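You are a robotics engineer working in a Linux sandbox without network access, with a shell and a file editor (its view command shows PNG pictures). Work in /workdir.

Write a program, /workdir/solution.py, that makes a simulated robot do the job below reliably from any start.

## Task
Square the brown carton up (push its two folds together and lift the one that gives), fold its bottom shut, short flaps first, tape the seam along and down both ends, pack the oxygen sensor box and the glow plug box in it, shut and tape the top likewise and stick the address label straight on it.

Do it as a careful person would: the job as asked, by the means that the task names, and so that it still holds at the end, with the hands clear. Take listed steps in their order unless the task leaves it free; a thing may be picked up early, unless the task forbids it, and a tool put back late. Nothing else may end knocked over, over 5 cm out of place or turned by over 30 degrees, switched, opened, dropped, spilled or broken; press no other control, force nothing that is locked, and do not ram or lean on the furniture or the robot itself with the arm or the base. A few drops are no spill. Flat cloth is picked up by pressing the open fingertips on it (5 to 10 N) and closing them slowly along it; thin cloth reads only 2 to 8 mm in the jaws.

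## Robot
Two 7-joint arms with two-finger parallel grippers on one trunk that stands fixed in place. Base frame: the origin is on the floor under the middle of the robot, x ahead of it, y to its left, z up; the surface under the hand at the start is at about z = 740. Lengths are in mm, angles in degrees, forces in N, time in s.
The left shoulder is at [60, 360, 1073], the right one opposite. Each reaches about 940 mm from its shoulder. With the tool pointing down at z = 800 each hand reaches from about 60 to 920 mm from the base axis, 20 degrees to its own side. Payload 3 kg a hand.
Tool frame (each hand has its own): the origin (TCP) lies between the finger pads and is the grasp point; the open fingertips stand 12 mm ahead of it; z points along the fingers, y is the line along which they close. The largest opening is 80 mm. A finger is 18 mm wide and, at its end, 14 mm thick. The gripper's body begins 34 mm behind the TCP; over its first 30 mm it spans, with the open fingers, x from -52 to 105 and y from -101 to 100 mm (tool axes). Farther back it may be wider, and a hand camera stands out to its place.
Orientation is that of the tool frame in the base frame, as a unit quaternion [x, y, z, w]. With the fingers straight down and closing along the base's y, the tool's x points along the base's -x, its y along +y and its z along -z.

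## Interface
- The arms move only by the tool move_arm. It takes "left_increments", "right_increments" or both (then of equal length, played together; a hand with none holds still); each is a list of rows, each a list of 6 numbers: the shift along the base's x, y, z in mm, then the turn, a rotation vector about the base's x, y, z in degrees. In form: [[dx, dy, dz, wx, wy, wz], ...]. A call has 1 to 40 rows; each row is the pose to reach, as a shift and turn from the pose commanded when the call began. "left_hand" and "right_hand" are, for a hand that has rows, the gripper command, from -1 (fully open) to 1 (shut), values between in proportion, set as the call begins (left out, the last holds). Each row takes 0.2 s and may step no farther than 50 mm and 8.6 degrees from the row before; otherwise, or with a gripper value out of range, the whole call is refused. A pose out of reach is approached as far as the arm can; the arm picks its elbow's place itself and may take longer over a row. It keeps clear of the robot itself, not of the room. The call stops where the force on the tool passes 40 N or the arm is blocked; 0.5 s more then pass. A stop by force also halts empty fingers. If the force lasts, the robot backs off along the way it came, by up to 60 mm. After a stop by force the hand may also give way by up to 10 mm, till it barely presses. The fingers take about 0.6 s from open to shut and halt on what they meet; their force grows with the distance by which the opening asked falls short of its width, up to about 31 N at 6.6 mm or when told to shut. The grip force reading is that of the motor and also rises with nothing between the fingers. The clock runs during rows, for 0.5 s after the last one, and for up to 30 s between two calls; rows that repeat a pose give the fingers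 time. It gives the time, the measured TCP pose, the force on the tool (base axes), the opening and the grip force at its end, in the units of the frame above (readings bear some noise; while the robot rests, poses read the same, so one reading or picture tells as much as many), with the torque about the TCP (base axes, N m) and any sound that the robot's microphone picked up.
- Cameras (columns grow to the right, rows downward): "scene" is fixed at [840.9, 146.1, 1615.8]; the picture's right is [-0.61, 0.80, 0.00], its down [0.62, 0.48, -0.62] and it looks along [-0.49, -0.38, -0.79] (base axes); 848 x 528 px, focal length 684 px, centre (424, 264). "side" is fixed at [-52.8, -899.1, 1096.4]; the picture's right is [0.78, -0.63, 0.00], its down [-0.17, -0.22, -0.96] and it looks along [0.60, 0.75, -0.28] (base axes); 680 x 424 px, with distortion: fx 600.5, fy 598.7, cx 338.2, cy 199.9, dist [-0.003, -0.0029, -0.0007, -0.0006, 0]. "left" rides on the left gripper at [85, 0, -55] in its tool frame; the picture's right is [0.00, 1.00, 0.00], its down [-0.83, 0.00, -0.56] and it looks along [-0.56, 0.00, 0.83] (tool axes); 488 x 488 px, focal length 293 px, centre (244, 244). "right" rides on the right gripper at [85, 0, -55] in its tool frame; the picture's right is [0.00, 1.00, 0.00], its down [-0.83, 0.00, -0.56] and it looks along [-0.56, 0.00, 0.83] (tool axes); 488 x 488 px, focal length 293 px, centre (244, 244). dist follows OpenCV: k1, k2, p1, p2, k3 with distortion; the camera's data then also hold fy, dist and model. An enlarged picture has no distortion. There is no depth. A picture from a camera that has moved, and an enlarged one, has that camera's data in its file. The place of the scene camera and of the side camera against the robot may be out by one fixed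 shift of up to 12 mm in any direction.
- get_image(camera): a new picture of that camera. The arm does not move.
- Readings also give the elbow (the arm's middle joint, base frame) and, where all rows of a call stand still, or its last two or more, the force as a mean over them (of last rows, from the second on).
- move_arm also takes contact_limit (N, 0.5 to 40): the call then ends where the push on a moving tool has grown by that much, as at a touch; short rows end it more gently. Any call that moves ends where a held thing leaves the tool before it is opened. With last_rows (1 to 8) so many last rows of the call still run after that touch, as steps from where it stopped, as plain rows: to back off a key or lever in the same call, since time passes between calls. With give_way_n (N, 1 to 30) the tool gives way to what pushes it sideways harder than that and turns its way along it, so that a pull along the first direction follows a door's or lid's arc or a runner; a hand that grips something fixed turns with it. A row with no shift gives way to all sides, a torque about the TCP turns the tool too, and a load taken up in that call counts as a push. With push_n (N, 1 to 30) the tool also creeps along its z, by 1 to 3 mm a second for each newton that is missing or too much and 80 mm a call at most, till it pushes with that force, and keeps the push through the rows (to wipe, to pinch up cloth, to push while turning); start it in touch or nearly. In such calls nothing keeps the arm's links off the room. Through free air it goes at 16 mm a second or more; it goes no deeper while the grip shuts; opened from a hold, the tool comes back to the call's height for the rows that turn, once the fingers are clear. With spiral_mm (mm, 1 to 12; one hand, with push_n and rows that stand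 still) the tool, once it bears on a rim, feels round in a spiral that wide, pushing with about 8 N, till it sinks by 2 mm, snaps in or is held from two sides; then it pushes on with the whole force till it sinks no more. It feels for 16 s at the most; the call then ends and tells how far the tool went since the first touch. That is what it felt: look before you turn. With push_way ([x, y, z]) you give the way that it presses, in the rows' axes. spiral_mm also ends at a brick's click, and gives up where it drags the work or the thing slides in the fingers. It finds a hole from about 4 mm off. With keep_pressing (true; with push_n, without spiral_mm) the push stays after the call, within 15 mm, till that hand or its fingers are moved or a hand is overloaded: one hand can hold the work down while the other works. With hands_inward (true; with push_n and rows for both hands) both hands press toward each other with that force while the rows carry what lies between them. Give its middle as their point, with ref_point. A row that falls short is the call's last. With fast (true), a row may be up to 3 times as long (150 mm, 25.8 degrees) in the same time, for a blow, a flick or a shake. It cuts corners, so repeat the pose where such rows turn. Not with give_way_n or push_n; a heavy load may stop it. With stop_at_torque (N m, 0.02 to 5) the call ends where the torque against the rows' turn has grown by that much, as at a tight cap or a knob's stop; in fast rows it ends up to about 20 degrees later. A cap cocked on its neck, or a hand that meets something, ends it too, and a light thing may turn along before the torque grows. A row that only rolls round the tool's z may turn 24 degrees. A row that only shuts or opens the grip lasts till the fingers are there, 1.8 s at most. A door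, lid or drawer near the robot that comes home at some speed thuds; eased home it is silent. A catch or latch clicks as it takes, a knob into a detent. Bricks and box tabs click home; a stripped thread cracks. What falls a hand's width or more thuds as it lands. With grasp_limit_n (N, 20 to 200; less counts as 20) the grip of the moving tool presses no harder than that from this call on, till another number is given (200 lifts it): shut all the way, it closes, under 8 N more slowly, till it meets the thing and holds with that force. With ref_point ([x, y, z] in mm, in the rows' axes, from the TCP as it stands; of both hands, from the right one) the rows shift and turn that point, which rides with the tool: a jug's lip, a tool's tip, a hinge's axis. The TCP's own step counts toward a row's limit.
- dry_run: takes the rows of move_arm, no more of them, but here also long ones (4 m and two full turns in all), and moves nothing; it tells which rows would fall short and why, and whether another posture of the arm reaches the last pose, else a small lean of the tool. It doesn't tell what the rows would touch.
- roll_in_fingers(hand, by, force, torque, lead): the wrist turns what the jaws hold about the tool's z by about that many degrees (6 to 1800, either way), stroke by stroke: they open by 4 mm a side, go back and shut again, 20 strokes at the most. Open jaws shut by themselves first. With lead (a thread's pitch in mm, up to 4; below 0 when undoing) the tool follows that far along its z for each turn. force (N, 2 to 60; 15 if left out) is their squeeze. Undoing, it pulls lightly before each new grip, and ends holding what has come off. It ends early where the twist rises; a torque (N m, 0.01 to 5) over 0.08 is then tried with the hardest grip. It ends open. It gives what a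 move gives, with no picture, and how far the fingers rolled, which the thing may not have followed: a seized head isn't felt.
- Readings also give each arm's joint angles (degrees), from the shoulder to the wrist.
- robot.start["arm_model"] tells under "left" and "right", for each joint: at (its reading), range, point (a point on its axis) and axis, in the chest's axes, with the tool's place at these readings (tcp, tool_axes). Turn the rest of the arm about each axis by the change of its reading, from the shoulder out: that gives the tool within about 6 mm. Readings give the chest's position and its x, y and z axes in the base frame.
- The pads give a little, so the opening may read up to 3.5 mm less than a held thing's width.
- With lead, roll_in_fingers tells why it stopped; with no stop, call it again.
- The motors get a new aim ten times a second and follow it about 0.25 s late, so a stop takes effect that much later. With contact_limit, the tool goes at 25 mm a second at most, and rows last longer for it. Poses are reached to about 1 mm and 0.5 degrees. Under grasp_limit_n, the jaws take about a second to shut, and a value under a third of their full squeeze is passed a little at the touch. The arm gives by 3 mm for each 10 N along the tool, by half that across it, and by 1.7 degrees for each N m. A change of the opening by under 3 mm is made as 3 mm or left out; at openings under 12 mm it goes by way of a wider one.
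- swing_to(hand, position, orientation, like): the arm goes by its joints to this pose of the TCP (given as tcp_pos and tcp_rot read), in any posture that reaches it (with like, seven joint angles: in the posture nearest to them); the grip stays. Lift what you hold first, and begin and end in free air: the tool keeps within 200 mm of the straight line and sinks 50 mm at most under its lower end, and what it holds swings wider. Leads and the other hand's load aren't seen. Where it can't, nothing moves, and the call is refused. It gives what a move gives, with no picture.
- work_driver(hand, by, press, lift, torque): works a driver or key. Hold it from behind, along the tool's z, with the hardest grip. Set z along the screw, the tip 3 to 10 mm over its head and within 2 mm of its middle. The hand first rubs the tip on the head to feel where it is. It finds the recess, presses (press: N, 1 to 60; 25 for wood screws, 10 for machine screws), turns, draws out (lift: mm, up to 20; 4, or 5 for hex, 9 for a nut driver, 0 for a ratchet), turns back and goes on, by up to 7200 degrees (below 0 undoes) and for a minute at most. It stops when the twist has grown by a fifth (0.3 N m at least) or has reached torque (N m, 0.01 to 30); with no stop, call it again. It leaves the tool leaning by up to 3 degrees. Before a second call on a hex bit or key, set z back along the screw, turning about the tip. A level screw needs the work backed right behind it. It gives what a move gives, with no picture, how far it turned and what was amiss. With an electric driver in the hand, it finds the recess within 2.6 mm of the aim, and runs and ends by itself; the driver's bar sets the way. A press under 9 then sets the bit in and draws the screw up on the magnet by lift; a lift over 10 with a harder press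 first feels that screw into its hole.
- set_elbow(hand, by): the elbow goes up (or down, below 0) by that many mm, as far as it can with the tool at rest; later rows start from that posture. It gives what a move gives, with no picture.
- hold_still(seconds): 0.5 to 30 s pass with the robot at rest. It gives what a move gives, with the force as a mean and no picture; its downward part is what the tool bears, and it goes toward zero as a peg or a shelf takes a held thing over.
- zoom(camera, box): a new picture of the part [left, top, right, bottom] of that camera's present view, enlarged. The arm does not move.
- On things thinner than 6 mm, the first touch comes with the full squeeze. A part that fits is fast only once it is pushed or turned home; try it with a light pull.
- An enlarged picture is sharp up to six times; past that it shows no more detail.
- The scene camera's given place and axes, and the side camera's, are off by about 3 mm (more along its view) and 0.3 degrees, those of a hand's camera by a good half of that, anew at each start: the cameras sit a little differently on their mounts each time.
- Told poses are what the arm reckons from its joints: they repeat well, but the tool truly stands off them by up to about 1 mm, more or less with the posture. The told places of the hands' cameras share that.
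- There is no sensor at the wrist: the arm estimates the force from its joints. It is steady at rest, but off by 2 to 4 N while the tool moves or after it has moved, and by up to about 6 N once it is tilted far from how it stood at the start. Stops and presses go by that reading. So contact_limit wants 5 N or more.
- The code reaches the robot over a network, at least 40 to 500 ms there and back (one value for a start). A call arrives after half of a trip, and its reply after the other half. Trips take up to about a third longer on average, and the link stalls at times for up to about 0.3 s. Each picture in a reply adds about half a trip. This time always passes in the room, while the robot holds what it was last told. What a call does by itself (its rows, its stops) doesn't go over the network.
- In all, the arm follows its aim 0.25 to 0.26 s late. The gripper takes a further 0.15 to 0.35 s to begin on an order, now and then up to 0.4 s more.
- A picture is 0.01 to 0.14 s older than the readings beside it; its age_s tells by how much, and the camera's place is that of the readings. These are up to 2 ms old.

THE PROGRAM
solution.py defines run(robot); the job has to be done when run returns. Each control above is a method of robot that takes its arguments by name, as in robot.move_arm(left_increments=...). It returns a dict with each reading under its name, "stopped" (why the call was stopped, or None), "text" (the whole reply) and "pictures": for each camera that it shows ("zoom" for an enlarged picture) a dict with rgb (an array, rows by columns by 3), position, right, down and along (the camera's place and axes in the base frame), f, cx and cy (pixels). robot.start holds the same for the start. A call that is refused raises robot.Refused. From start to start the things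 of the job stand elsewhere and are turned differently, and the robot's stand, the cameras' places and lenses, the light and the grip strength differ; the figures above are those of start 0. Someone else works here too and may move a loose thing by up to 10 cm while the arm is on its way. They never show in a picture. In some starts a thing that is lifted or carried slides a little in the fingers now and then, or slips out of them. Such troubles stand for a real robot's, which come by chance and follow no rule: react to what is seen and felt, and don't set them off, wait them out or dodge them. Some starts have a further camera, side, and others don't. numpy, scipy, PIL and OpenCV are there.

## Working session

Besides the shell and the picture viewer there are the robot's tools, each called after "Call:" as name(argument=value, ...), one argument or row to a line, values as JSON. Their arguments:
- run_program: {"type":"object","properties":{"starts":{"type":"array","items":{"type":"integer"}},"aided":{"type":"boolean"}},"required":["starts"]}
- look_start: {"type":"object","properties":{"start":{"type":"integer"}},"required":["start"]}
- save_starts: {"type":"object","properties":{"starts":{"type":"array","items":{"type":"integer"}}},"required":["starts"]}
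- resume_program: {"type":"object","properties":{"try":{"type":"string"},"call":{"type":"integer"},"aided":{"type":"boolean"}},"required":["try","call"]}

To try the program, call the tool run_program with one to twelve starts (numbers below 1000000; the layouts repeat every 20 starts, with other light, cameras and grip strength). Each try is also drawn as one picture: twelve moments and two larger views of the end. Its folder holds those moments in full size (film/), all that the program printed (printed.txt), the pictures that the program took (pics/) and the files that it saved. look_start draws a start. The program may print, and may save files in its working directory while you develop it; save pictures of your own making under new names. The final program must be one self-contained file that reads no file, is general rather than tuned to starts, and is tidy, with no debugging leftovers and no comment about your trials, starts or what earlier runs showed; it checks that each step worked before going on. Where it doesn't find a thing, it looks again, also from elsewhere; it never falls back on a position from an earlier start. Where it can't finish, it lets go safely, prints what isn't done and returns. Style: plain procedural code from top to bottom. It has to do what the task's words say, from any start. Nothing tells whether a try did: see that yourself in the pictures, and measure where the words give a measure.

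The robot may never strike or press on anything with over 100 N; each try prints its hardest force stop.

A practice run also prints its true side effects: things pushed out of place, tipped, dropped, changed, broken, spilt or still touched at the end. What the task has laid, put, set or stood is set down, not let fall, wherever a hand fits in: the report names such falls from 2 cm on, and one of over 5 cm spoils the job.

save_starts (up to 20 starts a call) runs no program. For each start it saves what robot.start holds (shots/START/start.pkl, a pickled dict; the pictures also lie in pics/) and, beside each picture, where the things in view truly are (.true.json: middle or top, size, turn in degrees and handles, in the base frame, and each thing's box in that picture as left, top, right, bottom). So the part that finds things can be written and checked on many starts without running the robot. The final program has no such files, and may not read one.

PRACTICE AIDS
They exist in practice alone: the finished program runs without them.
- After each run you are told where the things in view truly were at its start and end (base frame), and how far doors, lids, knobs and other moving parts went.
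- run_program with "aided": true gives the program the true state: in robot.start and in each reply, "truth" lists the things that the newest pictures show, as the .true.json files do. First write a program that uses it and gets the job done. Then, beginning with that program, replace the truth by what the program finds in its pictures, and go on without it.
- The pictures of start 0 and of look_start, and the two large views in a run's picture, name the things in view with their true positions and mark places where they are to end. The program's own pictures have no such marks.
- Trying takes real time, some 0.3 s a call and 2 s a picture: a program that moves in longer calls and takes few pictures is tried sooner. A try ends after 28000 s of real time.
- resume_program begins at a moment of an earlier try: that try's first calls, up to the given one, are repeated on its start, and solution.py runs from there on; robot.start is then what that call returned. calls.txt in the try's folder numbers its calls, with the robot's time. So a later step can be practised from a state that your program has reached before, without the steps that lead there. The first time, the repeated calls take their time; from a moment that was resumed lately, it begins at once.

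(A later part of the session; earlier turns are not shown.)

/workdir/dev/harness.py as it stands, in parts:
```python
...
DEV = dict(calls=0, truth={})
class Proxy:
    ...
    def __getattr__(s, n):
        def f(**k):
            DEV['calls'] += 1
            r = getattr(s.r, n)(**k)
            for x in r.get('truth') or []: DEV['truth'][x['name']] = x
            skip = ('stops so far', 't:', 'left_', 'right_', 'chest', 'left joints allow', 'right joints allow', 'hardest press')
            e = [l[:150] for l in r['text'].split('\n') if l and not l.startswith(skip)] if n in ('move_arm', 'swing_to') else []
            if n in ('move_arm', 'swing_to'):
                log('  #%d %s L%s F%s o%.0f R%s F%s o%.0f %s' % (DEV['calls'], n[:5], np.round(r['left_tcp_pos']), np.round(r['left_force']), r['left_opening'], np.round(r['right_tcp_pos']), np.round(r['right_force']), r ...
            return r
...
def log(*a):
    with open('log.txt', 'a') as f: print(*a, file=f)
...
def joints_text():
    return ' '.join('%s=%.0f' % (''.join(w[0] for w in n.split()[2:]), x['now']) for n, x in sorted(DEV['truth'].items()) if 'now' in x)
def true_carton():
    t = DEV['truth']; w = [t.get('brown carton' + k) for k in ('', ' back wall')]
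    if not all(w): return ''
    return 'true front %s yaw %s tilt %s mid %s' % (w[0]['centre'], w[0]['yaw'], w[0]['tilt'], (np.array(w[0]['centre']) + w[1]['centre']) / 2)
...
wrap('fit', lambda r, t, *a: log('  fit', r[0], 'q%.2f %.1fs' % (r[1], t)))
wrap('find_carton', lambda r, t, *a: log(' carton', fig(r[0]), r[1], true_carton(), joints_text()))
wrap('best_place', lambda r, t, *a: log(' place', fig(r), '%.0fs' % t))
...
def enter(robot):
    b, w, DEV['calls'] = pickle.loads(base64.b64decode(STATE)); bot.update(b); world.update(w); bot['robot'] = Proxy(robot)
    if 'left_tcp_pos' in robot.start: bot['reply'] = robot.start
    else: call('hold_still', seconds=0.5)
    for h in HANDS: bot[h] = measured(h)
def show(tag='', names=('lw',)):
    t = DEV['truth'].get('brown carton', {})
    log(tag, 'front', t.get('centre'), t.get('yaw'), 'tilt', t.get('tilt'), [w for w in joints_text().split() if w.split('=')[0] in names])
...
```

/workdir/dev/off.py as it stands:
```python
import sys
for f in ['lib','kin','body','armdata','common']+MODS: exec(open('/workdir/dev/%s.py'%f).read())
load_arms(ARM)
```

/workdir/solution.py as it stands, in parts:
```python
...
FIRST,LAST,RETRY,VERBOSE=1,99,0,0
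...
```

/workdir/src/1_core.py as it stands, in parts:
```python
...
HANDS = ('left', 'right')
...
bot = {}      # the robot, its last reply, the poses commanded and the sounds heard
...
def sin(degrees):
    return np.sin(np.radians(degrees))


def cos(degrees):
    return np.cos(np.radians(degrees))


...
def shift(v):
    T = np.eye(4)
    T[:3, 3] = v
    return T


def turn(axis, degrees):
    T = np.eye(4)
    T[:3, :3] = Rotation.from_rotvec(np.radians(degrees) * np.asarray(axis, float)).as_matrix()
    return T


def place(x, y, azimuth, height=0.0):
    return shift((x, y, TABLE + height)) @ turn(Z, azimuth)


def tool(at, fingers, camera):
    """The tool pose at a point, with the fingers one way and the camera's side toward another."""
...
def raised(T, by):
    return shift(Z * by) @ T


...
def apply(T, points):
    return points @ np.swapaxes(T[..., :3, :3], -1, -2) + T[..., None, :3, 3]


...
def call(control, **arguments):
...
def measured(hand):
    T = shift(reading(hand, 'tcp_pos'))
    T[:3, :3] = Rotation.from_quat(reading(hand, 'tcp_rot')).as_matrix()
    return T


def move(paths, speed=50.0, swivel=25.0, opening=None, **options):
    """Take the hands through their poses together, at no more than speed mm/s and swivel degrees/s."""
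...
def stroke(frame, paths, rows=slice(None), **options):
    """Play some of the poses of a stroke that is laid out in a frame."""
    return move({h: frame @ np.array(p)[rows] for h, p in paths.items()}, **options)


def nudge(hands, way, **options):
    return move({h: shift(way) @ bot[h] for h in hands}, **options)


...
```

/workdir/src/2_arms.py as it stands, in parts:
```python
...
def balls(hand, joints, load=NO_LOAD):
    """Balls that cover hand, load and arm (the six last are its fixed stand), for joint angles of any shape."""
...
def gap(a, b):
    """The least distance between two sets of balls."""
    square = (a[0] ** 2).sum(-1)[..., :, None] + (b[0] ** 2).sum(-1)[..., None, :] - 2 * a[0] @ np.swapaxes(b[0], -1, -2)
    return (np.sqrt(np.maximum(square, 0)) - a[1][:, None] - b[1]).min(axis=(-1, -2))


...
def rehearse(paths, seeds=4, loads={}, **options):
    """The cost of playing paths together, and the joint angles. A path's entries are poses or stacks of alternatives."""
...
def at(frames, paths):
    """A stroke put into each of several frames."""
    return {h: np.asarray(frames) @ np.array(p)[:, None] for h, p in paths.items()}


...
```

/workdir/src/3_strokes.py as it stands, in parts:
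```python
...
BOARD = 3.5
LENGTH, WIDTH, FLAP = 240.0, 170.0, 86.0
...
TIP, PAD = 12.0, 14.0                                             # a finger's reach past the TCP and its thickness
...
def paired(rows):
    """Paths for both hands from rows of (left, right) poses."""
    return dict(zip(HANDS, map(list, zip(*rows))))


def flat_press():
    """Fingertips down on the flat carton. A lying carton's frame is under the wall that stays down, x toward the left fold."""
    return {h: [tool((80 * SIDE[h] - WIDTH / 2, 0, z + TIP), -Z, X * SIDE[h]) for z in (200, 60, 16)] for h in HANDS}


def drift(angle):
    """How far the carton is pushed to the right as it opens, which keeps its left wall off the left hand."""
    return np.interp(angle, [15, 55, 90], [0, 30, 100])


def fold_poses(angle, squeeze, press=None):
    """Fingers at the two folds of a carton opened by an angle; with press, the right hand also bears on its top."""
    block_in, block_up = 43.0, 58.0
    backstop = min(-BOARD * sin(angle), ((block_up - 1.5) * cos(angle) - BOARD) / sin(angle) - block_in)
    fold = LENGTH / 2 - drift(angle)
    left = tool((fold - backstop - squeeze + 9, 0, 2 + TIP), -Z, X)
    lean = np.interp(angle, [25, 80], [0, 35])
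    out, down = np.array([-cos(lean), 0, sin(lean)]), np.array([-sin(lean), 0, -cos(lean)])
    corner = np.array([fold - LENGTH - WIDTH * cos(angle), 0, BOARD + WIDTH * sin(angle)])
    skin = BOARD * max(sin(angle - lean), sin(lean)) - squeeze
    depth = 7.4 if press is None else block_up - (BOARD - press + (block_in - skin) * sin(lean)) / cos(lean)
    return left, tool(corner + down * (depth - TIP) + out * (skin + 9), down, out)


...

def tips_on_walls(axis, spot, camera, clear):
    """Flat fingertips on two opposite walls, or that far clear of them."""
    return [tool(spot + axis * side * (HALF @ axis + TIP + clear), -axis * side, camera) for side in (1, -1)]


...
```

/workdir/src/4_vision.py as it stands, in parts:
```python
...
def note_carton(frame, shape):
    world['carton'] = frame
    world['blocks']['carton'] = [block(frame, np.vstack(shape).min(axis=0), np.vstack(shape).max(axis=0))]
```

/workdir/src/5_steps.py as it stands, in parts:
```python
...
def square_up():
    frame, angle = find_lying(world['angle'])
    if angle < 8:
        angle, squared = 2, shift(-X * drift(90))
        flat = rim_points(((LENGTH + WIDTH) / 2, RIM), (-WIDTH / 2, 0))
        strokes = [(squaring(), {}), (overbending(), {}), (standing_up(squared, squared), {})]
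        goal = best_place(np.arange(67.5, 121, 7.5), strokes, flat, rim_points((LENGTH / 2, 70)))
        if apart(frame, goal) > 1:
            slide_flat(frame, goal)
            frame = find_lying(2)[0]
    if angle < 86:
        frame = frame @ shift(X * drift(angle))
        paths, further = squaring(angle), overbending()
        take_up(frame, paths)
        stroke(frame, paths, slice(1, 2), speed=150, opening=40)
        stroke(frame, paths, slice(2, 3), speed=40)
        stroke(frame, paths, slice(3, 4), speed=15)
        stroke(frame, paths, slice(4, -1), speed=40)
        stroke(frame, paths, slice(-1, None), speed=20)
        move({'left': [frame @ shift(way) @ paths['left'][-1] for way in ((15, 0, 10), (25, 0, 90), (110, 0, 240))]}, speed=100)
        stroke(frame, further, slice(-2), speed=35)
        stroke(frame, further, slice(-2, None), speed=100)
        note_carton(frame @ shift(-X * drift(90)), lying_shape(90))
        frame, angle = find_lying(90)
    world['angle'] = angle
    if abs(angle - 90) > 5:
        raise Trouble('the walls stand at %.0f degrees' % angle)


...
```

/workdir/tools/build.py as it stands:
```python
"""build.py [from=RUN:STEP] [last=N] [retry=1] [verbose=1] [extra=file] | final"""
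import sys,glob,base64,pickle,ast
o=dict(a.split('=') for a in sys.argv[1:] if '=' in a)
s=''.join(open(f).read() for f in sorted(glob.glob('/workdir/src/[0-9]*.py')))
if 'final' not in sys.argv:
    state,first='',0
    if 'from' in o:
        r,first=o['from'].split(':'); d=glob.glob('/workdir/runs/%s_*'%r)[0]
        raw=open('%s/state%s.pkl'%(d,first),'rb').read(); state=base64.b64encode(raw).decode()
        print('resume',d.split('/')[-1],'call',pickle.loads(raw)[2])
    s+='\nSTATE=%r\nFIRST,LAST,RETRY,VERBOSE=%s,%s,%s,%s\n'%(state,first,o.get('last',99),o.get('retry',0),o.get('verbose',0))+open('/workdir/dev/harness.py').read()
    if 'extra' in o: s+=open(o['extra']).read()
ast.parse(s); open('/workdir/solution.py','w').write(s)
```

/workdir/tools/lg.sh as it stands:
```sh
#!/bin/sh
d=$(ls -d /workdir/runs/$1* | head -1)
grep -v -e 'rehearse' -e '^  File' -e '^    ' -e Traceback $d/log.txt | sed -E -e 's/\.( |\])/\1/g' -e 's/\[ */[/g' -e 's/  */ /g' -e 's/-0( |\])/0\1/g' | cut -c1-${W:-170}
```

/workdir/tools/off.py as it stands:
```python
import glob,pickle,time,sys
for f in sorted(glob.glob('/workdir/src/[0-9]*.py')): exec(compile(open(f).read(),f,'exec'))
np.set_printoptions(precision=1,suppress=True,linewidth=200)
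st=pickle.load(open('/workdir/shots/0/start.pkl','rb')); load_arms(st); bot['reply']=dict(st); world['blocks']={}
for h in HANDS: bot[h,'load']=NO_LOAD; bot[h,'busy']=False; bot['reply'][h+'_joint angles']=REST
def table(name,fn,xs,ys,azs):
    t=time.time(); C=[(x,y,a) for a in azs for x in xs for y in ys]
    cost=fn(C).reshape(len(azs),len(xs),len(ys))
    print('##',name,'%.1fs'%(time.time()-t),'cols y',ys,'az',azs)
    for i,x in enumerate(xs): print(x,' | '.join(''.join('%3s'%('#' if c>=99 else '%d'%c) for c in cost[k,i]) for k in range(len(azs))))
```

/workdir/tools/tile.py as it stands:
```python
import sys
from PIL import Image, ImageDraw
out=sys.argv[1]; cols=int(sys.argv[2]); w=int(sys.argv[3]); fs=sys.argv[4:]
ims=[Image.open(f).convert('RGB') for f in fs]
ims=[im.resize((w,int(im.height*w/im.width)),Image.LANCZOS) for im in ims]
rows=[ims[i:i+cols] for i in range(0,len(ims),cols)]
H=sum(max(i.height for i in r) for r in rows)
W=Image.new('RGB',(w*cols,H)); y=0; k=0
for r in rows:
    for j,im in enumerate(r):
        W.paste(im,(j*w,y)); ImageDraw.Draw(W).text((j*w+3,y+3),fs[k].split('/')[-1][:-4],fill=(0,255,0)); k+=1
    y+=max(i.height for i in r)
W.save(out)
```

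```bash
cd /workdir; tools/lg.sh 053
```

```text
 #11 move_ L[387 -123 755] F[-1 4 3] o40 R[453 -410 926] F[2 -5 9] o40 
95 front [427.0, -297.0, 742.0] -77.0 tilt 0 ['lw=93']
 #12 move_ L[387 -123 755] F[-1 4 3] o40 R[454 -411 925] F[0 -4 13] o40 
push front [427.0, -297.0, 742.0] -77.0 tilt 0 ['lw=93']
 #13 move_ L[387 -123 755] F[-1 4 3] o40 R[454 -412 924] F[2 -4 12] o40 
push front [427.0, -297.0, 742.0] -77.0 tilt 0 ['lw=93']
 #14 move_ L[383 -110 760] F[-2 -2 0] o40 R[453 -412 920] F[2 -1 3] o40 
left off front [426.0, -293.0, 742.0] -77.0 tilt 0 ['lw=93']
 #15 move_ L[362 -17 995] F[0 -2 -1] o40 R[453 -412 919] F[1 0 0] o40 
left away front [408.0, -220.0, 742.0] -77.0 tilt 0 ['lw=36']
 #16 move_ L[362 -17 994] F[0 -1 -1] o40 R[449 -390 880] F[0 -1 0] o40 
110 front [408.0, -220.0, 742.0] -77.0 tilt 0 ['lw=33']
 #17 move_ L[362 -17 994] F[0 -1 -1] o40 R[445 -373 828] F[2 1 1] o40 
125 front [407.0, -213.0, 742.0] -77.0 tilt 0 ['lw=22']
 #18 move_ L[362 -17 994] F[0 -1 -1] o40 R[440 -357 784] F[-1 1 -1] o40 
138 front [405.0, -207.0, 742.0] -77.0 tilt 0 ['lw=7']
 #19 move_ L[362 -17 994] F[0 -1 0] o40 R[442 -363 798] F[-1 1 0] o40 
back front [405.0, -207.0, 742.0] -77.0 tilt 0 ['lw=7']
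 #20 move_ L[362 -17 994] F[0 -1 0] o40 R[454 -416 833] F[1 1 1] o40 
back front [405.0, -207.0, 742.0] -77.0 tilt 0 ['lw=7']
 #21 move_ L[362 -17 994] F[0 -1 0] o40 R[470 -485 853] F[0 2 0] o40 
back front [405.0, -207.0, 742.0] -77.0 tilt 0 ['lw=7']
 #22 move_ L[362 -17 994] F[0 -1 0] o40 R[479 -524 944] F[0 2 -1] o40 
back front [405.0, -207.0, 742.0] -77.0 tilt 0 ['lw=7']
end front [405.0, -207.0, 742.0] -77.0 tilt 0 ['lw=7']
```

```bash
cd /workdir; python3 - <<'EOF'
s=open('src/3_strokes.py').read()
a=s.index('def fold_poses'); b=s.index('def tips_on_walls')
s=s[:a]+'''def fold_poses(angle, squeeze):
    """Fingers at the two folds of a carton opened by an angle.

    The left wall rises against the back of the left hand; at last the right hand leans over till its back lies on the top."""
    fold = LENGTH / 2 - drift(angle)
    left = turn(Y, np.interp(angle, [60, 100], [0, 18])) @ tool((0, 0, TIP), -Z, X)
    left = raised(left, 2 - apply(left, np.array([[9, 0, TIP]]))[0, 2])
    back = apply(left, np.array([(-9, 0, TIP), (-52, 0, -46), (-52, 0, -81)]))
    wall = (np.maximum(back[:, 2] - BOARD, 0) * -cos(angle) + BOARD) / sin(angle)
    reach = max(BOARD * sin(angle) - back[0, 0], *(wall - back[:, 0])[1:])
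    lean = np.interp(angle, [25, 70, 100], [0, 30, 48])
    out, down = np.array([-cos(lean), 0, sin(lean)]), np.array([-sin(lean), 0, -cos(lean)])
    corner = np.array([fold - LENGTH - WIDTH * cos(angle), 0, BOARD + WIDTH * sin(angle)])
    skin = BOARD * max(sin(angle - lean), sin(lean)) - squeeze
    return shift(X * (fold + reach - squeeze)) @ left, tool(corner + down * (7.4 - TIP) + out * (skin + 9), down, out)


def squaring(angle=2):
    """Down beside the folds, squeeze, and lift the right fold until the walls stand."""
    angles = [angle] + [a for a in (5, 8, 14, *range(20, 101, 10)) if a > angle + 2]
    rows = [[raised(T, z) for T in fold_poses(angle, -7)] for z in (200, 70, 0)]
    return paired(rows + [fold_poses(a, np.interp(a, [8, 20, 40], [6, 3, 0.7])) for a in angles])


def overbending():
    """Board springs back, so the walls are pushed on well past square and then let go."""
    there = [fold_poses(a, 0.7)[1] for a in (100, 109, 118, 127, 136)]
    return {'right': there + [shift(way) @ there[-1] for way in ((-8, 0, 20), (-70, 0, 65), (-160, 0, 170))]}


'''+s[b:]
s=s.replace("return np.interp(angle, [15, 55, 90], [0, 30, 100])","return np.interp(angle, [15, 55, 90], [0, 30, 100])")
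open('src/3_strokes.py','w').write(s)
s=open('src/5_steps.py').read()
a=s.index("        stroke(frame, paths, slice(4, -1), speed=40)"); b=s.index("        note_carton(frame @ shift(-X * drift(90))")
s=s[:a]+'''        stroke(frame, paths, slice(4, None), speed=40)
        for _ in range(2):
            nudge(['right'], Z * 0, push_n=18, push_way=[0, 0, -1], keep_pressing=True)
        move({'left': [frame @ shift(way) @ paths['left'][-1] for way in ((20, 0, 10), (50, 0, 90), (130, 0, 240))]}, speed=100)
        bot['right'] = frame @ further['right'][0]
        stroke(frame, further, slice(1, 5), speed=35, push_n=15, push_way=[0, 0, -1])
        stroke(frame, further, slice(5, 7), speed=50)
        stroke(frame, further, slice(7, None), speed=150)
'''+s[b:]
open('src/5_steps.py','w').write(s)
EOF
cat > out/o.py <<'EOF'
exec(open('/workdir/tools/off.py').read())
for a in (2,20,50,60,80,90,100):
    L,R=fold_poses(a,0.7); print(a,L[:3,3],R[:3,3], 'block z',apply(R,np.array([[-52,0,-46.]]))[0,2]-(7+170*sin(a)))
table('square',lambda C:rehearse(at([place(*c) for c in C],squaring()))[0],range(360,661,50),range(-300,-49,50),(67.5,90,112.5))
table('over',lambda C:rehearse(at([place(*c) for c in C],overbending()))[0],range(360,661,50),range(-300,-49,50),(67.5,90,112.5))
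EOF
python3 out/o.py
```

```text
2 [128.4   0.   14. ] [-298.3    0.    14. ] block z 47.099999999999994
20 [125.7   0.   14. ] [-293.     0.    66.2] block z 47.10000000000001
50 [104.7   0.   14. ] [-264.     0.   141.1] block z 32.99257138328977
60 [102.7   0.   14. ] [-252.7    0.   159.1] block z 26.48087775574541
80 [75.5  0.  15.3] [-235.5    0.   180.9] block z 13.17912919957189
90 [62.6  0.  15.8] [-225.     0.   184.2] block z 6.602533988168517
100 [70.9  0.  16.2] [-194.5    0.   182.2] block z -0.06779879273207712
## square 0.7s cols y range(-300, -49, 50) az (67.5, 90, 112.5)
360   #  #  #  #  #  # |   2  3  5  6  8 10 |   0  0  0  0  0  0
410   6  #  #  #  #  # |   0  0  0  0  0  0 |   0  0  0  0  0  0
460   0  2  7  #  #  # |   0  0  0  0  0  0 |   0  0  0  0  0  0
510   0  0  0  1  2  2 |   0  0  0  0  0  0 |   0  0  0  0  0  0
560   0  0  0  0  0  0 |   0  0  0  0  0  0 |   0  0  0  0  0  0
610   #  0  0  0  0  0 |   0  0  0  0  0  0 |   0  0  0  0  0  0
660   #  #  0  0  0  0 |   #  0  0  0  0  0 |   0  0  0  0  0  0
## over 0.1s cols y range(-300, -49, 50) az (67.5, 90, 112.5)
360   7  4  2  0  0  0 |   2  1  0  0  0  0 |   0  0  0  0  0  0
410   0  0  0  0  0  0 |   0  0  0  0  0  0 |   0  0  0  0  0  0
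460   0  0  0  0  0  0 |   0  0  0  0  0  0 |   0  0  0  0  0  0
510   0  0  0  0  0  0 |   0  0  0  0  0  0 |   0  0  0  0  0  0
560   0  0  0  0  0  0 |   0  0  0  0  0  0 |   0  0  0  0  0  0
610   0  0  0  0  0  0 |   0  0  0  0  0  0 |   0  0  0  0  0  0
660   0  0  0  0  0  0 |   0  0  0  0  0  0 |   0  0  0  0  0  0
```

```bash
cd /workdir; python3 tools/build.py from=050:1 verbose=1
```

```text
resume 050_start5 call 10
```

Call:
resume_program(
  try="050_start5",
  call=10,
  aided=true,
)

```text
start 5: the program ran to its end; ended at 35 s after 14 calls; force stops 0; side effects: none; picture: runs/054_start5/film.png
truly, at the start (base frame, mm): brown carton middle [447.0, -182.0, 742.0], turned -97.0 degrees; oxygen sensor box middle [285.0, 34.0, 760.0], turned 179.0 degrees; brown carton inside top [402.0, -176.0, 828.0], turned -97.0 degrees; glow plug box middle [319.0, 108.0, 757.0], turned -166.0 degrees; address label middle [485.0, 40.0, 815.0], turned -90.0 degrees; label feeder middle [511.0, 40.0, 777.0], turned -90.0 degrees; brown carton back top flap middle [519.0, -362.0, 752.0], turned to 0.0 degrees (shut 90.0, open 0.0); brown carton back wall middle [425.0, -350.0, 752.0], turned to 178.0 degrees (shut 90.0, open 0.0); brown carton right top flap middle [510.0, -396.0, 745.0], turned to -0.0 degrees (shut 90.0, open 0.0); brown carton right wall middle [421.0, -385.0, 745.0], turned to 2.0 degrees (shut 90.0, open 0.0); brown carton back bottom flap middle [332.0, -338.0, 752.0], turned to 0.0 degrees (shut 90.0, open 0.0); leaflet middle [769.0, -300.0, 873.0], turned -90.0 degrees; brown carton front top flap middle [540.0, -193.0, 742.0], turned to 0.0 degrees (shut 90.0, open 0.0); brown carton right bottom flap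 middle [332.0, -374.0, 745.0], turned to -0.0 degrees (shut 90.0, open 0.0); brown carton left top flap middle [540.0, -158.0, 749.0], turned to 0.0 degrees (shut 90.0, open 0.0); brown carton left wall middle [451.0, -147.0, 749.0], turned to 2.0 degrees (shut 90.0, open 0.0)
truly, at the end (base frame, mm): brown carton middle [405.0, -201.0, 742.0], turned -77.0 degrees; oxygen sensor box middle [285.0, 34.0, 760.0], turned 179.0 degrees; brown carton inside top [361.0, -211.0, 828.0], turned -77.0 degrees; glow plug box middle [319.0, 108.0, 757.0], turned -166.0 degrees; address label middle [485.0, 40.0, 815.0], turned -90.0 degrees; brown carton back wall middle [442.0, -367.0, 752.0], turned to 178.0 degrees (shut 90.0, open 0.0); brown carton left wall middle [397.0, -167.0, 749.0], turned to 2.0 degrees (shut 90.0, open 0.0); brown carton front bottom flap middle [313.0, -222.0, 742.0], turned to 0.0 degrees (shut 90.0, open 0.0); brown carton left bottom flap middle [309.0, -187.0, 748.0], turned to 0.3 degrees (shut 90.0, open 0.0); brown carton back top flap middle [534.0, -346.0, 752.0], turned to 0.0 degrees (shut 90.0, open 0.0); brown carton back bottom flap middle [350.0, -388.0, 752.0], turned to 0.0 degrees (shut 90.0, open 0.0); brown carton front top flap middle [496.0, -181.0, 742.0], turned to 0.0 degrees (shut 90.0, open 0.0); brown carton left top flap middle [485.0, -147.0, 749.0], turned to 0.0 degrees (shut 90.0, open 0.0); brown carton right bottom flap middle [362.0, -421.0, 745.0], turned to -0.0 degrees (shut 90.0, open 0.0); red tape gun middle [384.0, -636.0, 769.0], turned 10.0 degrees; label feeder middle [511.0, 40.0, 777.0], turned -90.0 degrees
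truly, parts that move: brown carton back top flap turns from 90 (shut) to 0 (open) degrees: 0 at the start, 0 to 0 on the way, 0 at the end; brown carton back wall turns from 90 (shut) to 0 (open) degrees: 178 at the start, 178 to 178 on the way, 178 at the end; brown carton right top flap turns from 90 (shut) to 0 (open) degrees: -0 at the start, -0 to -0 on the way, -0 at the end; brown carton right wall turns from 90 (shut) to 0 (open) degrees: 2 at the start, 2 to 2 on the way, 2 at the end; brown carton back bottom flap turns from 90 (shut) to 0 (open) degrees: 0 at the start, 0 to 0 on the way, 0 at the end; brown carton front top flap turns from 90 (shut) to 0 (open) degrees: 0 at the start, 0 to 0 on the way, 0 at the end; brown carton right bottom flap turns from 90 (shut) to 0 (open) degrees: -0 at the start, -0 to -0 on the way, -0 at the end; brown carton left top flap turns from 90 (shut) to 0 (open) degrees: 0 at the start, 0 to 0 on the way, 0 at the end
FAILED 1 square the carton Trouble('a pose was out of reach')
```

```bash
cd /workdir; tools/lg.sh 054 | sed -E 's/ (b|f|l|r)(b|t)f=-?0//g; s/ (bw|rw)=[0-9]+//g' | tail -n +22
```

```text
(no output)
```

```bash
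cd /workdir; tail -22 runs/054_start5/log.txt | cut -c1-260 | head -8; tail -3 runs/054_start5/calls.txt | cut -c1-400; grep -n "out of reach" -r runs/0[0-4]*/printed.txt | head -3 | cut -c1-300
```

```text
  #20 move_ L[ 444. -188.  768.] F[-1. -0.  2.] o80 R[ 425. -347.  769.] F[ 1. -1.  0.] o80  bbf=0 btf=0 bw=178 fbf=0 ftf=0 lbf=0 ltf=0 lw=2 rbf=-0 rtf=-0 rw=2
  #21 move_ L[ 444. -188.  764.] F[-3.  3.  9.] o80 R[ 425. -347.  766.] F[-3. -1. 14.] o80  bbf=0 btf=0 bw=178 fbf=0 ftf=0 lbf=0 ltf=0 lw=2 rbf=-0 rtf=-0 rw=2
  #22 move_ L[ 444. -188.  764.] F[-2.  2.  7.] o80 R[ 425. -347.  766.] F[-2. -1.  9.] o80  bbf=0 btf=0 bw=178 fbf=0 ftf=0 lbf=0 ltf=0 lw=2 rbf=-0 rtf=-0 rw=2
  #23 move_ L[ 402. -210.  765.] F[2. 0. 6.] o80 R[ 443. -363.  766.] F[0. 4. 9.] o80  bbf=0 btf=0 bw=178 fbf=0 ftf=0 lbf=0 ltf=0 lw=2 rbf=-0 rtf=-0 rw=2
  #24 move_ L[ 400. -209.  800.] F[-2. -1. -1.] o80 R[ 442. -366.  810.] F[ 2.  0. -0.] o80 ['left hand out of reach, approached as far as the arm can: row 3 (row 3: the arm would meet the other arm; short by 9.0 mm and 0.0 degrees)'] bbf=0 btf=0 bw=178 fbf=0 
FAILED 1 square the carton Trouble('a pose was out of reach')
Traceback (most recent call last):
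  File "solution.py", line 1167, in run
22 30.2 s move_arm
23 32.8 s move_arm
24 35.4 s move_arm
runs/004_start0/printed.txt:5:  short right [ 549.4 -736.6  899.9] [ 549.9 -746.1  892.4] ['right hand out of reach, approached as far as the arm can: row 7 (row 7: the arm is stretched; short by 13.0 mm and 4.0 degrees)']
runs/004_start0/printed.txt:6:a t=11 | r p[ 549. -737.  900.] F[-1.9  0.4 -2.5] o79.9 ['right hand out of reach, approached as far as the arm can: row 7 (row 7: the arm is stretched; short by 13.0 mm and 4.0 degrees)']
runs/015_start4/printed.txt:1:  short left [ 353.9 -102.4  892.3] [ 354.1 -110.6  854.9] ["left hand out of reach, approached as far as the arm can: row 17 (row 17: the arm would meet the robot's body; short by 8.0 mm and 0.0 degrees)", 'stops so far: 1, the hardest at 54 N']
```

```bash
cd /workdir; sed -i 's/tool((80 \* SIDE\[h\] - WIDTH \/ 2, 0, z + TIP)/tool((115 * SIDE[h] - WIDTH \/ 2, 0, z + TIP)/' src/3_strokes.py
python3 - <<'EOF'
s=open('/workdir/dev/harness.py').read()
s=s.replace("np.round(r['right_force']), r['right_opening'], e or ''), joints_text() if VERBOSE else '')","np.round(r['right_force']), r['right_opening'], e or ''), near(r), short_truth() if VERBOSE else '')")
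s+='''
def near(r):
    g = gap(*[balls(h, np.array(r[h + '_joint angles']), bot[h, 'load']) for h in HANDS])
    return 'gap%.0f' % g if g < 40 else ''
def short_truth():
    t = DEV['truth'].get('brown carton', {})
    text = '%s %s t%s ' % (np.array(t.get('centre', [])), t.get('yaw'), t.get('tilt')) + ' '.join(w for w in joints_text().split() if w[:2] not in ('bw', 'rw') and abs(float(w.split('=')[1])) > 1)
    old, DEV['text'] = DEV.get('text'), text
    return '| ' + text if text != old else ''
'''
s=s.replace("true_carton(), joints_text()))","true_carton()))")
open('/workdir/dev/harness.py','w').write(s)
EOF
python3 tools/build.py from=050:1 verbose=1
```

```text
resume 050_start5 call 10
```

Call:
resume_program(
  try="050_start5",
  call=10,
  aided=true,
)

```text
start 5: the program ran to its end; ended at 82 s after 38 calls; force stops 0; side effects: none; picture: runs/055_start5/film.png
truly, at the start (base frame, mm): brown carton middle [447.0, -182.0, 742.0], turned -97.0 degrees; oxygen sensor box middle [285.0, 34.0, 760.0], turned 179.0 degrees; brown carton inside top [402.0, -176.0, 828.0], turned -97.0 degrees; glow plug box middle [319.0, 108.0, 757.0], turned -166.0 degrees; address label middle [485.0, 40.0, 815.0], turned -90.0 degrees; label feeder middle [511.0, 40.0, 777.0], turned -90.0 degrees; brown carton back top flap middle [519.0, -362.0, 752.0], turned to 0.0 degrees (shut 90.0, open 0.0); brown carton back wall middle [425.0, -350.0, 752.0], turned to 178.0 degrees (shut 90.0, open 0.0); brown carton right top flap middle [510.0, -396.0, 745.0], turned to -0.0 degrees (shut 90.0, open 0.0); brown carton right wall middle [421.0, -385.0, 745.0], turned to 2.0 degrees (shut 90.0, open 0.0); brown carton back bottom flap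 middle [332.0, -338.0, 752.0], turned to 0.0 degrees (shut 90.0, open 0.0); leaflet middle [769.0, -300.0, 873.0], turned -90.0 degrees; brown carton front top flap middle [540.0, -193.0, 742.0], turned to 0.0 degrees (shut 90.0, open 0.0); brown carton right bottom flap middle [332.0, -374.0, 745.0], turned to -0.0 degrees (shut 90.0, open 0.0); brown carton left top flap middle [540.0, -158.0, 749.0], turned to 0.0 degrees (shut 90.0, open 0.0); brown carton left wall middle [451.0, -147.0, 749.0], turned to 2.0 degrees (shut 90.0, open 0.0)
truly, at the end (base frame, mm): brown carton middle [427.0, -296.0, 742.0], turned -75.0 degrees; oxygen sensor box middle [285.0, 34.0, 760.0], turned 179.0 degrees; brown carton inside top [384.0, -307.0, 828.0], turned -75.0 degrees; glow plug box middle [319.0, 108.0, 757.0], turned -166.0 degrees; address label middle [485.0, 40.0, 815.0], turned -90.0 degrees; brown carton back wall middle [440.0, -345.0, 908.0], turned to 107.4 degrees (shut 90.0, open 0.0); brown carton back top flap middle [530.0, -321.0, 908.0], turned to 0.0 degrees (shut 90.0, open 0.0); brown carton back bottom flap middle [349.0, -368.0, 908.0], turned to 0.0 degrees (shut 90.0, open 0.0); brown carton left wall middle [402.0, -202.0, 825.0], turned to 72.6 degrees (shut 90.0, open 0.0); brown carton left top flap middle [489.0, -180.0, 825.0], turned to 0.0 degrees (shut 90.0, open 0.0); brown carton left bottom flap middle [315.0, -225.0, 825.0], turned to 0.1 degrees (shut 90.0, open 0.0); brown carton right wall middle [464.0, -438.0, 824.0], turned to 72.6 degrees (shut 90.0, open 0.0); brown carton right top flap middle [551.0, -415.0, 824.0], turned to -0.0 degrees (shut 90.0, open 0.0); brown carton right bottom flap middle [377.0, -461.0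, 824.0], turned to -0.0 degrees (shut 90.0, open 0.0); brown carton front top flap middle [517.0, -272.0, 742.0], turned to 0.0 degrees (shut 90.0, open 0.0); label feeder middle [511.0, 40.0, 777.0], turned -90.0 degrees
truly, parts that move: brown carton back top flap turns from 90 (shut) to 0 (open) degrees: 0 at the start, 0 to 0 on the way, 0 at the end; brown carton back wall turns from 90 (shut) to 0 (open) degrees: 178 at the start, 45 to 178 on the way, 107.4 at the end; brown carton right top flap turns from 90 (shut) to 0 (open) degrees: -0 at the start, -0 to -0 on the way, -0 at the end; brown carton right wall turns from 90 (shut) to 0 (open) degrees: 2 at the start, 2 to 135 on the way, 72.6 at the end; brown carton back bottom flap turns from 90 (shut) to 0 (open) degrees: 0 at the start, 0 to 0 on the way, 0 at the end; brown carton front top flap turns from 90 (shut) to 0 (open) degrees: 0 at the start, 0 to 0 on the way, 0 at the end; brown carton right bottom flap turns from 90 (shut) to 0 (open) degrees: -0 at the start, -0 to -0 on the way, -0 at the end; brown carton left top flap turns from 90 (shut) to 0 (open) degrees: 0 at the start, 0 to 0 on the way, 0 at the end
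FAILED 1 square the carton Trouble('the walls stand at 80 degrees')
```

```bash
cd /workdir; W=220 tools/lg.sh 055 | grep -v swing | tail -n +12
```

```text
 #24 move_ L[391 -174 948] F[-2 -1 0] o80 R[452 -399 950] F[1 1 0] o80 gap35 | [402 -203 742] -76.0 t0 lw=2
 #27 move_ L[453 -113 1052] F[-1 -2 -1] o80 R[381 -310 1052] F[0 -2 0] o80 
 fit [403 -204.5 104.5 0.8] q0.98 0.2s
 carton [403 -204.5 104.5] [0.8] true front [402.0, -203.0, 742.0] yaw -76.0 tilt 0 mid [423 -285 747]
 #32 move_ L[369 -74 953] F[0 0 2] o80 R[480 -501 954] F[1 0 -1] o80 
 #33 move_ L[369 -73 824] F[-1 -1 1] o40 R[479 -501 825] F[1 1 0] o40 
 #34 move_ L[369 -73 754] F[-2 -1 2] o40 R[479 -500 754] F[1 0 1] o40 
 #35 move_ L[371 -81 754] F[-7 16 7] o40 R[478 -494 755] F[4 -15 1] o40 | [403 -205 742] -76.0 t0 lw=2
 #36 move_ L[386 -136 755] F[-3 2 -1] o40 R[454 -400 926] F[-2 -4 12] o40 | [427 -297 742] -76.0 t0 lw=96
 #37 move_ L[385 -134 755] F[-2 2 -1] o40 R[452 -393 925] F[-1 -2 9] o40 | [427 -298 743] -76.0 t1 lw=99
 #38 move_ L[385 -134 754] F[-3 2 -1] o40 R[452 -392 925] F[-1 -2 14] o40 | [427 -298 743] -75.0 t1 lw=99
 #39 move_ L[385 -134 754] F[-2 2 -2] o40 R[452 -392 925] F[-1 -1 17] o40 
 #40 move_ L[353 -10 996] F[-1 -2 -1] o40 R[452 -391 922] F[-2 1 17] o40 | [427 -298 742] -75.0 t0 lw=100
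 #41 move_ L[353 -10 996] F[-1 -1 -1] o40 R[429 -304 875] F[2 -4 12] o40 | [427 -298 742] -75.0 t0 lw=135
 #42 move_ L[353 -10 996] F[-1 -1 -1] o40 R[445 -371 936] F[1 0 0] o40 | [427 -296 742] -75.0 t0 lw=80
 #43 move_ L[353 -10 996] F[-1 -1 -1] o40 R[468 -458 1041] F[-1 1 -1] o40 | [427 -296 742] -75.0 t0 lw=73
 #46 move_ L[405 -168 1160] F[-1 -1 0] o40 R[457 -351 1180] F[1 0 1] o40 
 fit [429.5 -312.3 104.3 79.8] q0.89 0.2s
 carton [429.5 -312.3 104.3] [79.8] true front [427.0, -296.0, 742.0] yaw -75.0 tilt 0 mid [433.5 -320.5 825 ]
FAILED 1 square the carton Trouble('the walls stand at 80 degrees')
<run_path>.Trouble: the walls stand at 80 degrees
```

```bash
cd /workdir
cat > dev/x.py <<'EOF'
def run(robot):
    enter(robot)
    frame=place(403,-204.5,104.5)
    bot['right']=measured('right')@shift((0,0,0)); bot['right'][2,3]-=3
    call('hold_still',seconds=1)
    for a in (130,120,110,100,95,90,85,80,75,70):
        move({'right':[frame@fold_poses(a,-2)[1]]},speed=15)
    move({'right':[shift((0,-40,80))@bot['right']]},speed=50)
    call('hold_still',seconds=20); call('get_image',camera='scene'); show('end')
EOF
python3 tools/build.py from=050:1 verbose=1 extra=dev/x.py; python3 tools/tile.py out/t.png 2 500 runs/012_start4/a.png runs/012_start4/rel.png 2>&1 | tail -1; ls runs/012_start4
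```

```text
resume 050_start5 call 10
FileNotFoundError: [Errno 2] No such file or directory: 'runs/012_start4/a.png'
calls.txt
film
film.png
pics
printed.txt
solution.py
v01_a.json
v01_a.png
v02_rel.json
v02_rel.png
```

Call:
resume_program(
  try="055_start5",
  call=41,
  aided=true,
)

```text
start 5: the program ran to its end; ended at 114 s after 14 calls; force stops 0; side effects: none; picture: runs/056_start5/film.png
truly, at the start (base frame, mm): brown carton middle [447.0, -182.0, 742.0], turned -97.0 degrees; oxygen sensor box middle [285.0, 34.0, 760.0], turned 179.0 degrees; brown carton inside top [402.0, -176.0, 828.0], turned -97.0 degrees; glow plug box middle [319.0, 108.0, 757.0], turned -166.0 degrees; address label middle [485.0, 40.0, 815.0], turned -90.0 degrees; label feeder middle [511.0, 40.0, 777.0], turned -90.0 degrees; brown carton back top flap middle [519.0, -362.0, 752.0], turned to 0.0 degrees (shut 90.0, open 0.0); brown carton back wall middle [425.0, -350.0, 752.0], turned to 178.0 degrees (shut 90.0, open 0.0); brown carton right top flap middle [510.0, -396.0, 745.0], turned to -0.0 degrees (shut 90.0, open 0.0); brown carton right wall middle [421.0, -385.0, 745.0], turned to 2.0 degrees (shut 90.0, open 0.0); brown carton back bottom flap middle [332.0, -338.0, 752.0], turned to 0.0 degrees (shut 90.0, open 0.0); leaflet middle [769.0, -300.0, 873.0], turned -90.0 degrees; brown carton front top flap middle [540.0, -193.0, 742.0], turned to 0.0 degrees (shut 90.0, open 0.0); brown carton right bottom flap middle [332.0, -374.0, 745.0], turned to -0.0 degrees (shut 90.0, open 0.0); brown carton left top flap middle [540.0, -158.0, 749.0], turned to 0.0 degrees (shut 90.0, open 0.0); brown carton left wall middle [451.0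, -147.0, 749.0], turned to 2.0 degrees (shut 90.0, open 0.0)
truly, at the end (base frame, mm): brown carton middle [428.0, -300.0, 742.0], turned -75.0 degrees; oxygen sensor box middle [285.0, 34.0, 760.0], turned 179.0 degrees; brown carton inside top [385.0, -311.0, 828.0], turned -75.0 degrees; glow plug box middle [319.0, 108.0, 757.0], turned -166.0 degrees; address label middle [485.0, 40.0, 815.0], turned -90.0 degrees; brown carton right wall middle [461.0, -427.0, 828.0], turned to 83.5 degrees (shut 90.0, open 0.0); brown carton back wall middle [433.0, -318.0, 914.0], turned to 96.5 degrees (shut 90.0, open 0.0); brown carton right bottom flap middle [374.0, -449.0, 828.0], turned to -0.0 degrees (shut 90.0, open 0.0); brown carton right top flap middle [548.0, -404.0, 828.0], turned to -0.0 degrees (shut 90.0, open 0.0); brown carton back bottom flap middle [342.0, -342.0, 914.0], turned to 0.0 degrees (shut 90.0, open 0.0); brown carton back top flap middle [523.0, -294.0, 914.0], turned to 0.0 degrees (shut 90.0, open 0.0); brown carton left wall middle [399.0, -191.0, 828.0], turned to 83.5 degrees (shut 90.0, open 0.0); brown carton left top flap middle [486.0, -168.0, 828.0], turned to 0.0 degrees (shut 90.0, open 0.0); brown carton left bottom flap middle [312.0, -214.0, 828.0], turned to 0.1 degrees (shut 90.0, open 0.0); red tape gun middle [384.0, -636.0, 769.0], turned 10.0 degrees; label feeder middle [511.0, 40.0, 777.0], turned -90.0 degrees
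truly, parts that move: brown carton back top flap turns from 90 (shut) to 0 (open) degrees: 0 at the start, 0 to 0 on the way, 0 at the end; brown carton back wall turns from 90 (shut) to 0 (open) degrees: 178 at the start, 45 to 178 on the way, 96.5 at the end; brown carton right top flap turns from 90 (shut) to 0 (open) degrees: -0 at the start, -0 to -0 on the way, -0 at the end; brown carton right wall turns from 90 (shut) to 0 (open) degrees: 2 at the start, 2 to 135 on the way, 83.5 at the end; brown carton back bottom flap turns from 90 (shut) to 0 (open) degrees: 0 at the start, 0 to 0 on the way, 0 at the end; brown carton front top flap turns from 90 (shut) to 0 (open) degrees: 0 at the start, 0 to 0 on the way, 0 at the end; brown carton right bottom flap turns from 90 (shut) to 0 (open) degrees: -0 at the start, -0 to -0 on the way, -0 at the end; brown carton left top flap turns from 90 (shut) to 0 (open) degrees: 0 at the start, 0 to 0 on the way, 0 at the end
```

```bash
cd /workdir; W=220 tools/lg.sh 056 | sed -E 's/move_ L.*o40 R/R/'
```

```text
 #12 R[432 -317 888] F[1 1 -1] o40 | [427 -299 742] -75.0 t0 lw=129
 #13 R[438 -341 905] F[2 0 1] o40 | [427 -299 742] -75.0 t0 lw=119
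 #14 R[445 -367 917] F[1 2 1] o40 | [427 -299 742] -75.0 t0 lw=109
 #15 R[451 -394 924] F[1 0 0] o40 | [428 -300 742] -75.0 t0 lw=99
 #16 R[456 -409 926] F[0 2 1] o40 | [428 -300 742] -75.0 t0 lw=94
 #17 R[459 -424 927] F[2 1 0] o40 | [428 -300 742] -75.0 t0 lw=89
 #18 R[460 -429 925] F[1 0 0] o40 | [428 -300 742] -75.0 t0 lw=87
 #19 R[462 -434 923] F[0 0 2] o40 | [428 -300 742] -75.0 t0 lw=86
 #20 R[464 -438 919] F[2 0 1] o40 
 #21 R[465 -443 914] F[0 -1 1] o40 | [428 -300 742] -75.0 t0 lw=85
 #22 R[464 -483 994] F[-1 1 0] o40 | [428 -300 742] -75.0 t0 lw=84
end front [428.0, -300.0, 742.0] -75.0 tilt 0 ['lw=84']
```

```bash
cd /workdir; cat > dev/x.py <<'EOF'
def run(robot):
    enter(robot)
    frame=place(403,-204.5,104.5)
    bot['right']=measured('right')@shift((0,0,0)); bot['right'][2,3]-=3
    call('hold_still',seconds=25)
    for a in (120,105,100,95,90,85,80):
        move({'right':[frame@shift(-X*(drift(90)-drift(a)))@fold_poses(a,-2)[1]]},speed=15)
    move({'right':[shift((10,-40,80))@bot['right']]},speed=30)
    for i in range(3): call('hold_still',seconds=20); call('get_image',camera='scene'); log(DEV['truth']['brown carton left wall']['now'])
EOF
python3 tools/build.py from=050:1 verbose=1 extra=dev/x.py
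```

```text
resume 050_start5 call 10
```

Call:
resume_program(
  try="055_start5",
  call=41,
  aided=true,
)

```text
start 5: the program ran to its end; ended at 179 s after 15 calls; force stops 0; side effects: none; picture: runs/057_start5/film.png
truly, at the start (base frame, mm): brown carton middle [447.0, -182.0, 742.0], turned -97.0 degrees; oxygen sensor box middle [285.0, 34.0, 760.0], turned 179.0 degrees; brown carton inside top [402.0, -176.0, 828.0], turned -97.0 degrees; glow plug box middle [319.0, 108.0, 757.0], turned -166.0 degrees; address label middle [485.0, 40.0, 815.0], turned -90.0 degrees; label feeder middle [511.0, 40.0, 777.0], turned -90.0 degrees; brown carton back top flap middle [519.0, -362.0, 752.0], turned to 0.0 degrees (shut 90.0, open 0.0); brown carton back wall middle [425.0, -350.0, 752.0], turned to 178.0 degrees (shut 90.0, open 0.0); brown carton right top flap middle [510.0, -396.0, 745.0], turned to -0.0 degrees (shut 90.0, open 0.0); brown carton right wall middle [421.0, -385.0, 745.0], turned to 2.0 degrees (shut 90.0, open 0.0); brown carton back bottom flap middle [332.0, -338.0, 752.0], turned to 0.0 degrees (shut 90.0, open 0.0); leaflet middle [769.0, -300.0, 873.0], turned -90.0 degrees; brown carton front top flap middle [540.0, -193.0, 742.0], turned to 0.0 degrees (shut 90.0, open 0.0); brown carton right bottom flap middle [332.0, -374.0, 745.0], turned to -0.0 degrees (shut 90.0, open 0.0); brown carton left top flap middle [540.0, -158.0, 749.0], turned to 0.0 degrees (shut 90.0, open 0.0); brown carton left wall middle [451.0, -147.0, 749.0], turned to 2.0 degrees (shut 90.0, open 0.0)
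truly, at the end (base frame, mm): brown carton middle [428.0, -300.0, 742.0], turned -75.0 degrees; oxygen sensor box middle [285.0, 34.0, 760.0], turned 179.0 degrees; glow plug box middle [319.0, 108.0, 757.0], turned -166.0 degrees; address label middle [485.0, 40.0, 815.0], turned -90.0 degrees; brown carton right wall middle [457.0, -412.0, 829.0], turned to 94.1 degrees (shut 90.0, open 0.0); brown carton right bottom flap middle [370.0, -435.0, 828.0], turned to 0.0 degrees (shut 90.0, open 0.0); brown carton right top flap middle [544.0, -390.0, 828.0], turned to 0.0 degrees (shut 90.0, open 0.0); brown carton back wall middle [425.0, -288.0, 915.0], turned to 85.9 degrees (shut 90.0, open 0.0); brown carton left wall middle [396.0, -176.0, 828.0], turned to 94.1 degrees (shut 90.0, open 0.0); brown carton back bottom flap middle [334.0, -312.0, 915.0], turned to 0.0 degrees (shut 90.0, open 0.0); brown carton back top flap middle [515.0, -265.0, 915.0], turned to 0.0 degrees (shut 90.0, open 0.0); brown carton left top flap middle [483.0, -154.0, 828.0], turned to 0.0 degrees (shut 90.0, open 0.0); brown carton left bottom flap middle [309.0, -199.0, 828.0], turned to 0.1 degrees (shut 90.0, open 0.0); label feeder middle [511.0, 40.0, 777.0], turned -90.0 degrees; red tape gun middle [384.0, -636.0, 769.0], turned 10.0 degrees; brown carton front bottom flap middle [337.0, -324.0, 742.0], turned to 0.0 degrees (shut 90.0, open 0.0)
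truly, parts that move: brown carton back top flap turns from 90 (shut) to 0 (open) degrees: 0 at the start, 0 to 0 on the way, 0 at the end; brown carton back wall turns from 90 (shut) to 0 (open) degrees: 178 at the start, 45 to 178 on the way, 85.9 at the end; brown carton right top flap turns from 90 (shut) to 0 (open) degrees: -0 at the start, -0 to -0 on the way, 0 at the end; brown carton right wall turns from 90 (shut) to 0 (open) degrees: 2 at the start, 2 to 135 on the way, 94.1 at the end; brown carton back bottom flap turns from 90 (shut) to 0 (open) degrees: 0 at the start, 0 to 0 on the way, 0 at the end; brown carton front top flap turns from 90 (shut) to 0 (open) degrees: 0 at the start, 0 to 0 on the way, 0 at the end; brown carton right bottom flap turns from 90 (shut) to 0 (open) degrees: -0 at the start, -0 to -0 on the way, 0 at the end; brown carton left top flap turns from 90 (shut) to 0 (open) degrees: 0 at the start, 0 to 0 on the way, 0 at the end
```

```bash
cd /workdir; W=220 tools/lg.sh 057 | sed -E 's/move_ L.*o40 R/R/'
```

```text
 #12 R[438 -341 905] F[0 2 0] o40 | [427 -300 742] -75.0 t0 lw=119
 #13 R[448 -380 921] F[0 1 0] o40 | [428 -300 742] -75.0 t0 lw=104
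 #14 R[451 -394 924] F[2 1 -2] o40 | [428 -300 742] -75.0 t0 lw=99
 #15 R[455 -409 926] F[0 2 -1] o40 | [428 -300 742] -75.0 t0 lw=94
 #16 R[460 -424 926] F[1 2 2] o40 
 #17 R[463 -439 925] F[-1 3 0] o40 
 #18 R[467 -453 923] F[1 1 -1] o40 
 #19 R[477 -494 1003] F[-1 2 0] o40 
94.1
94.1
94.1
```

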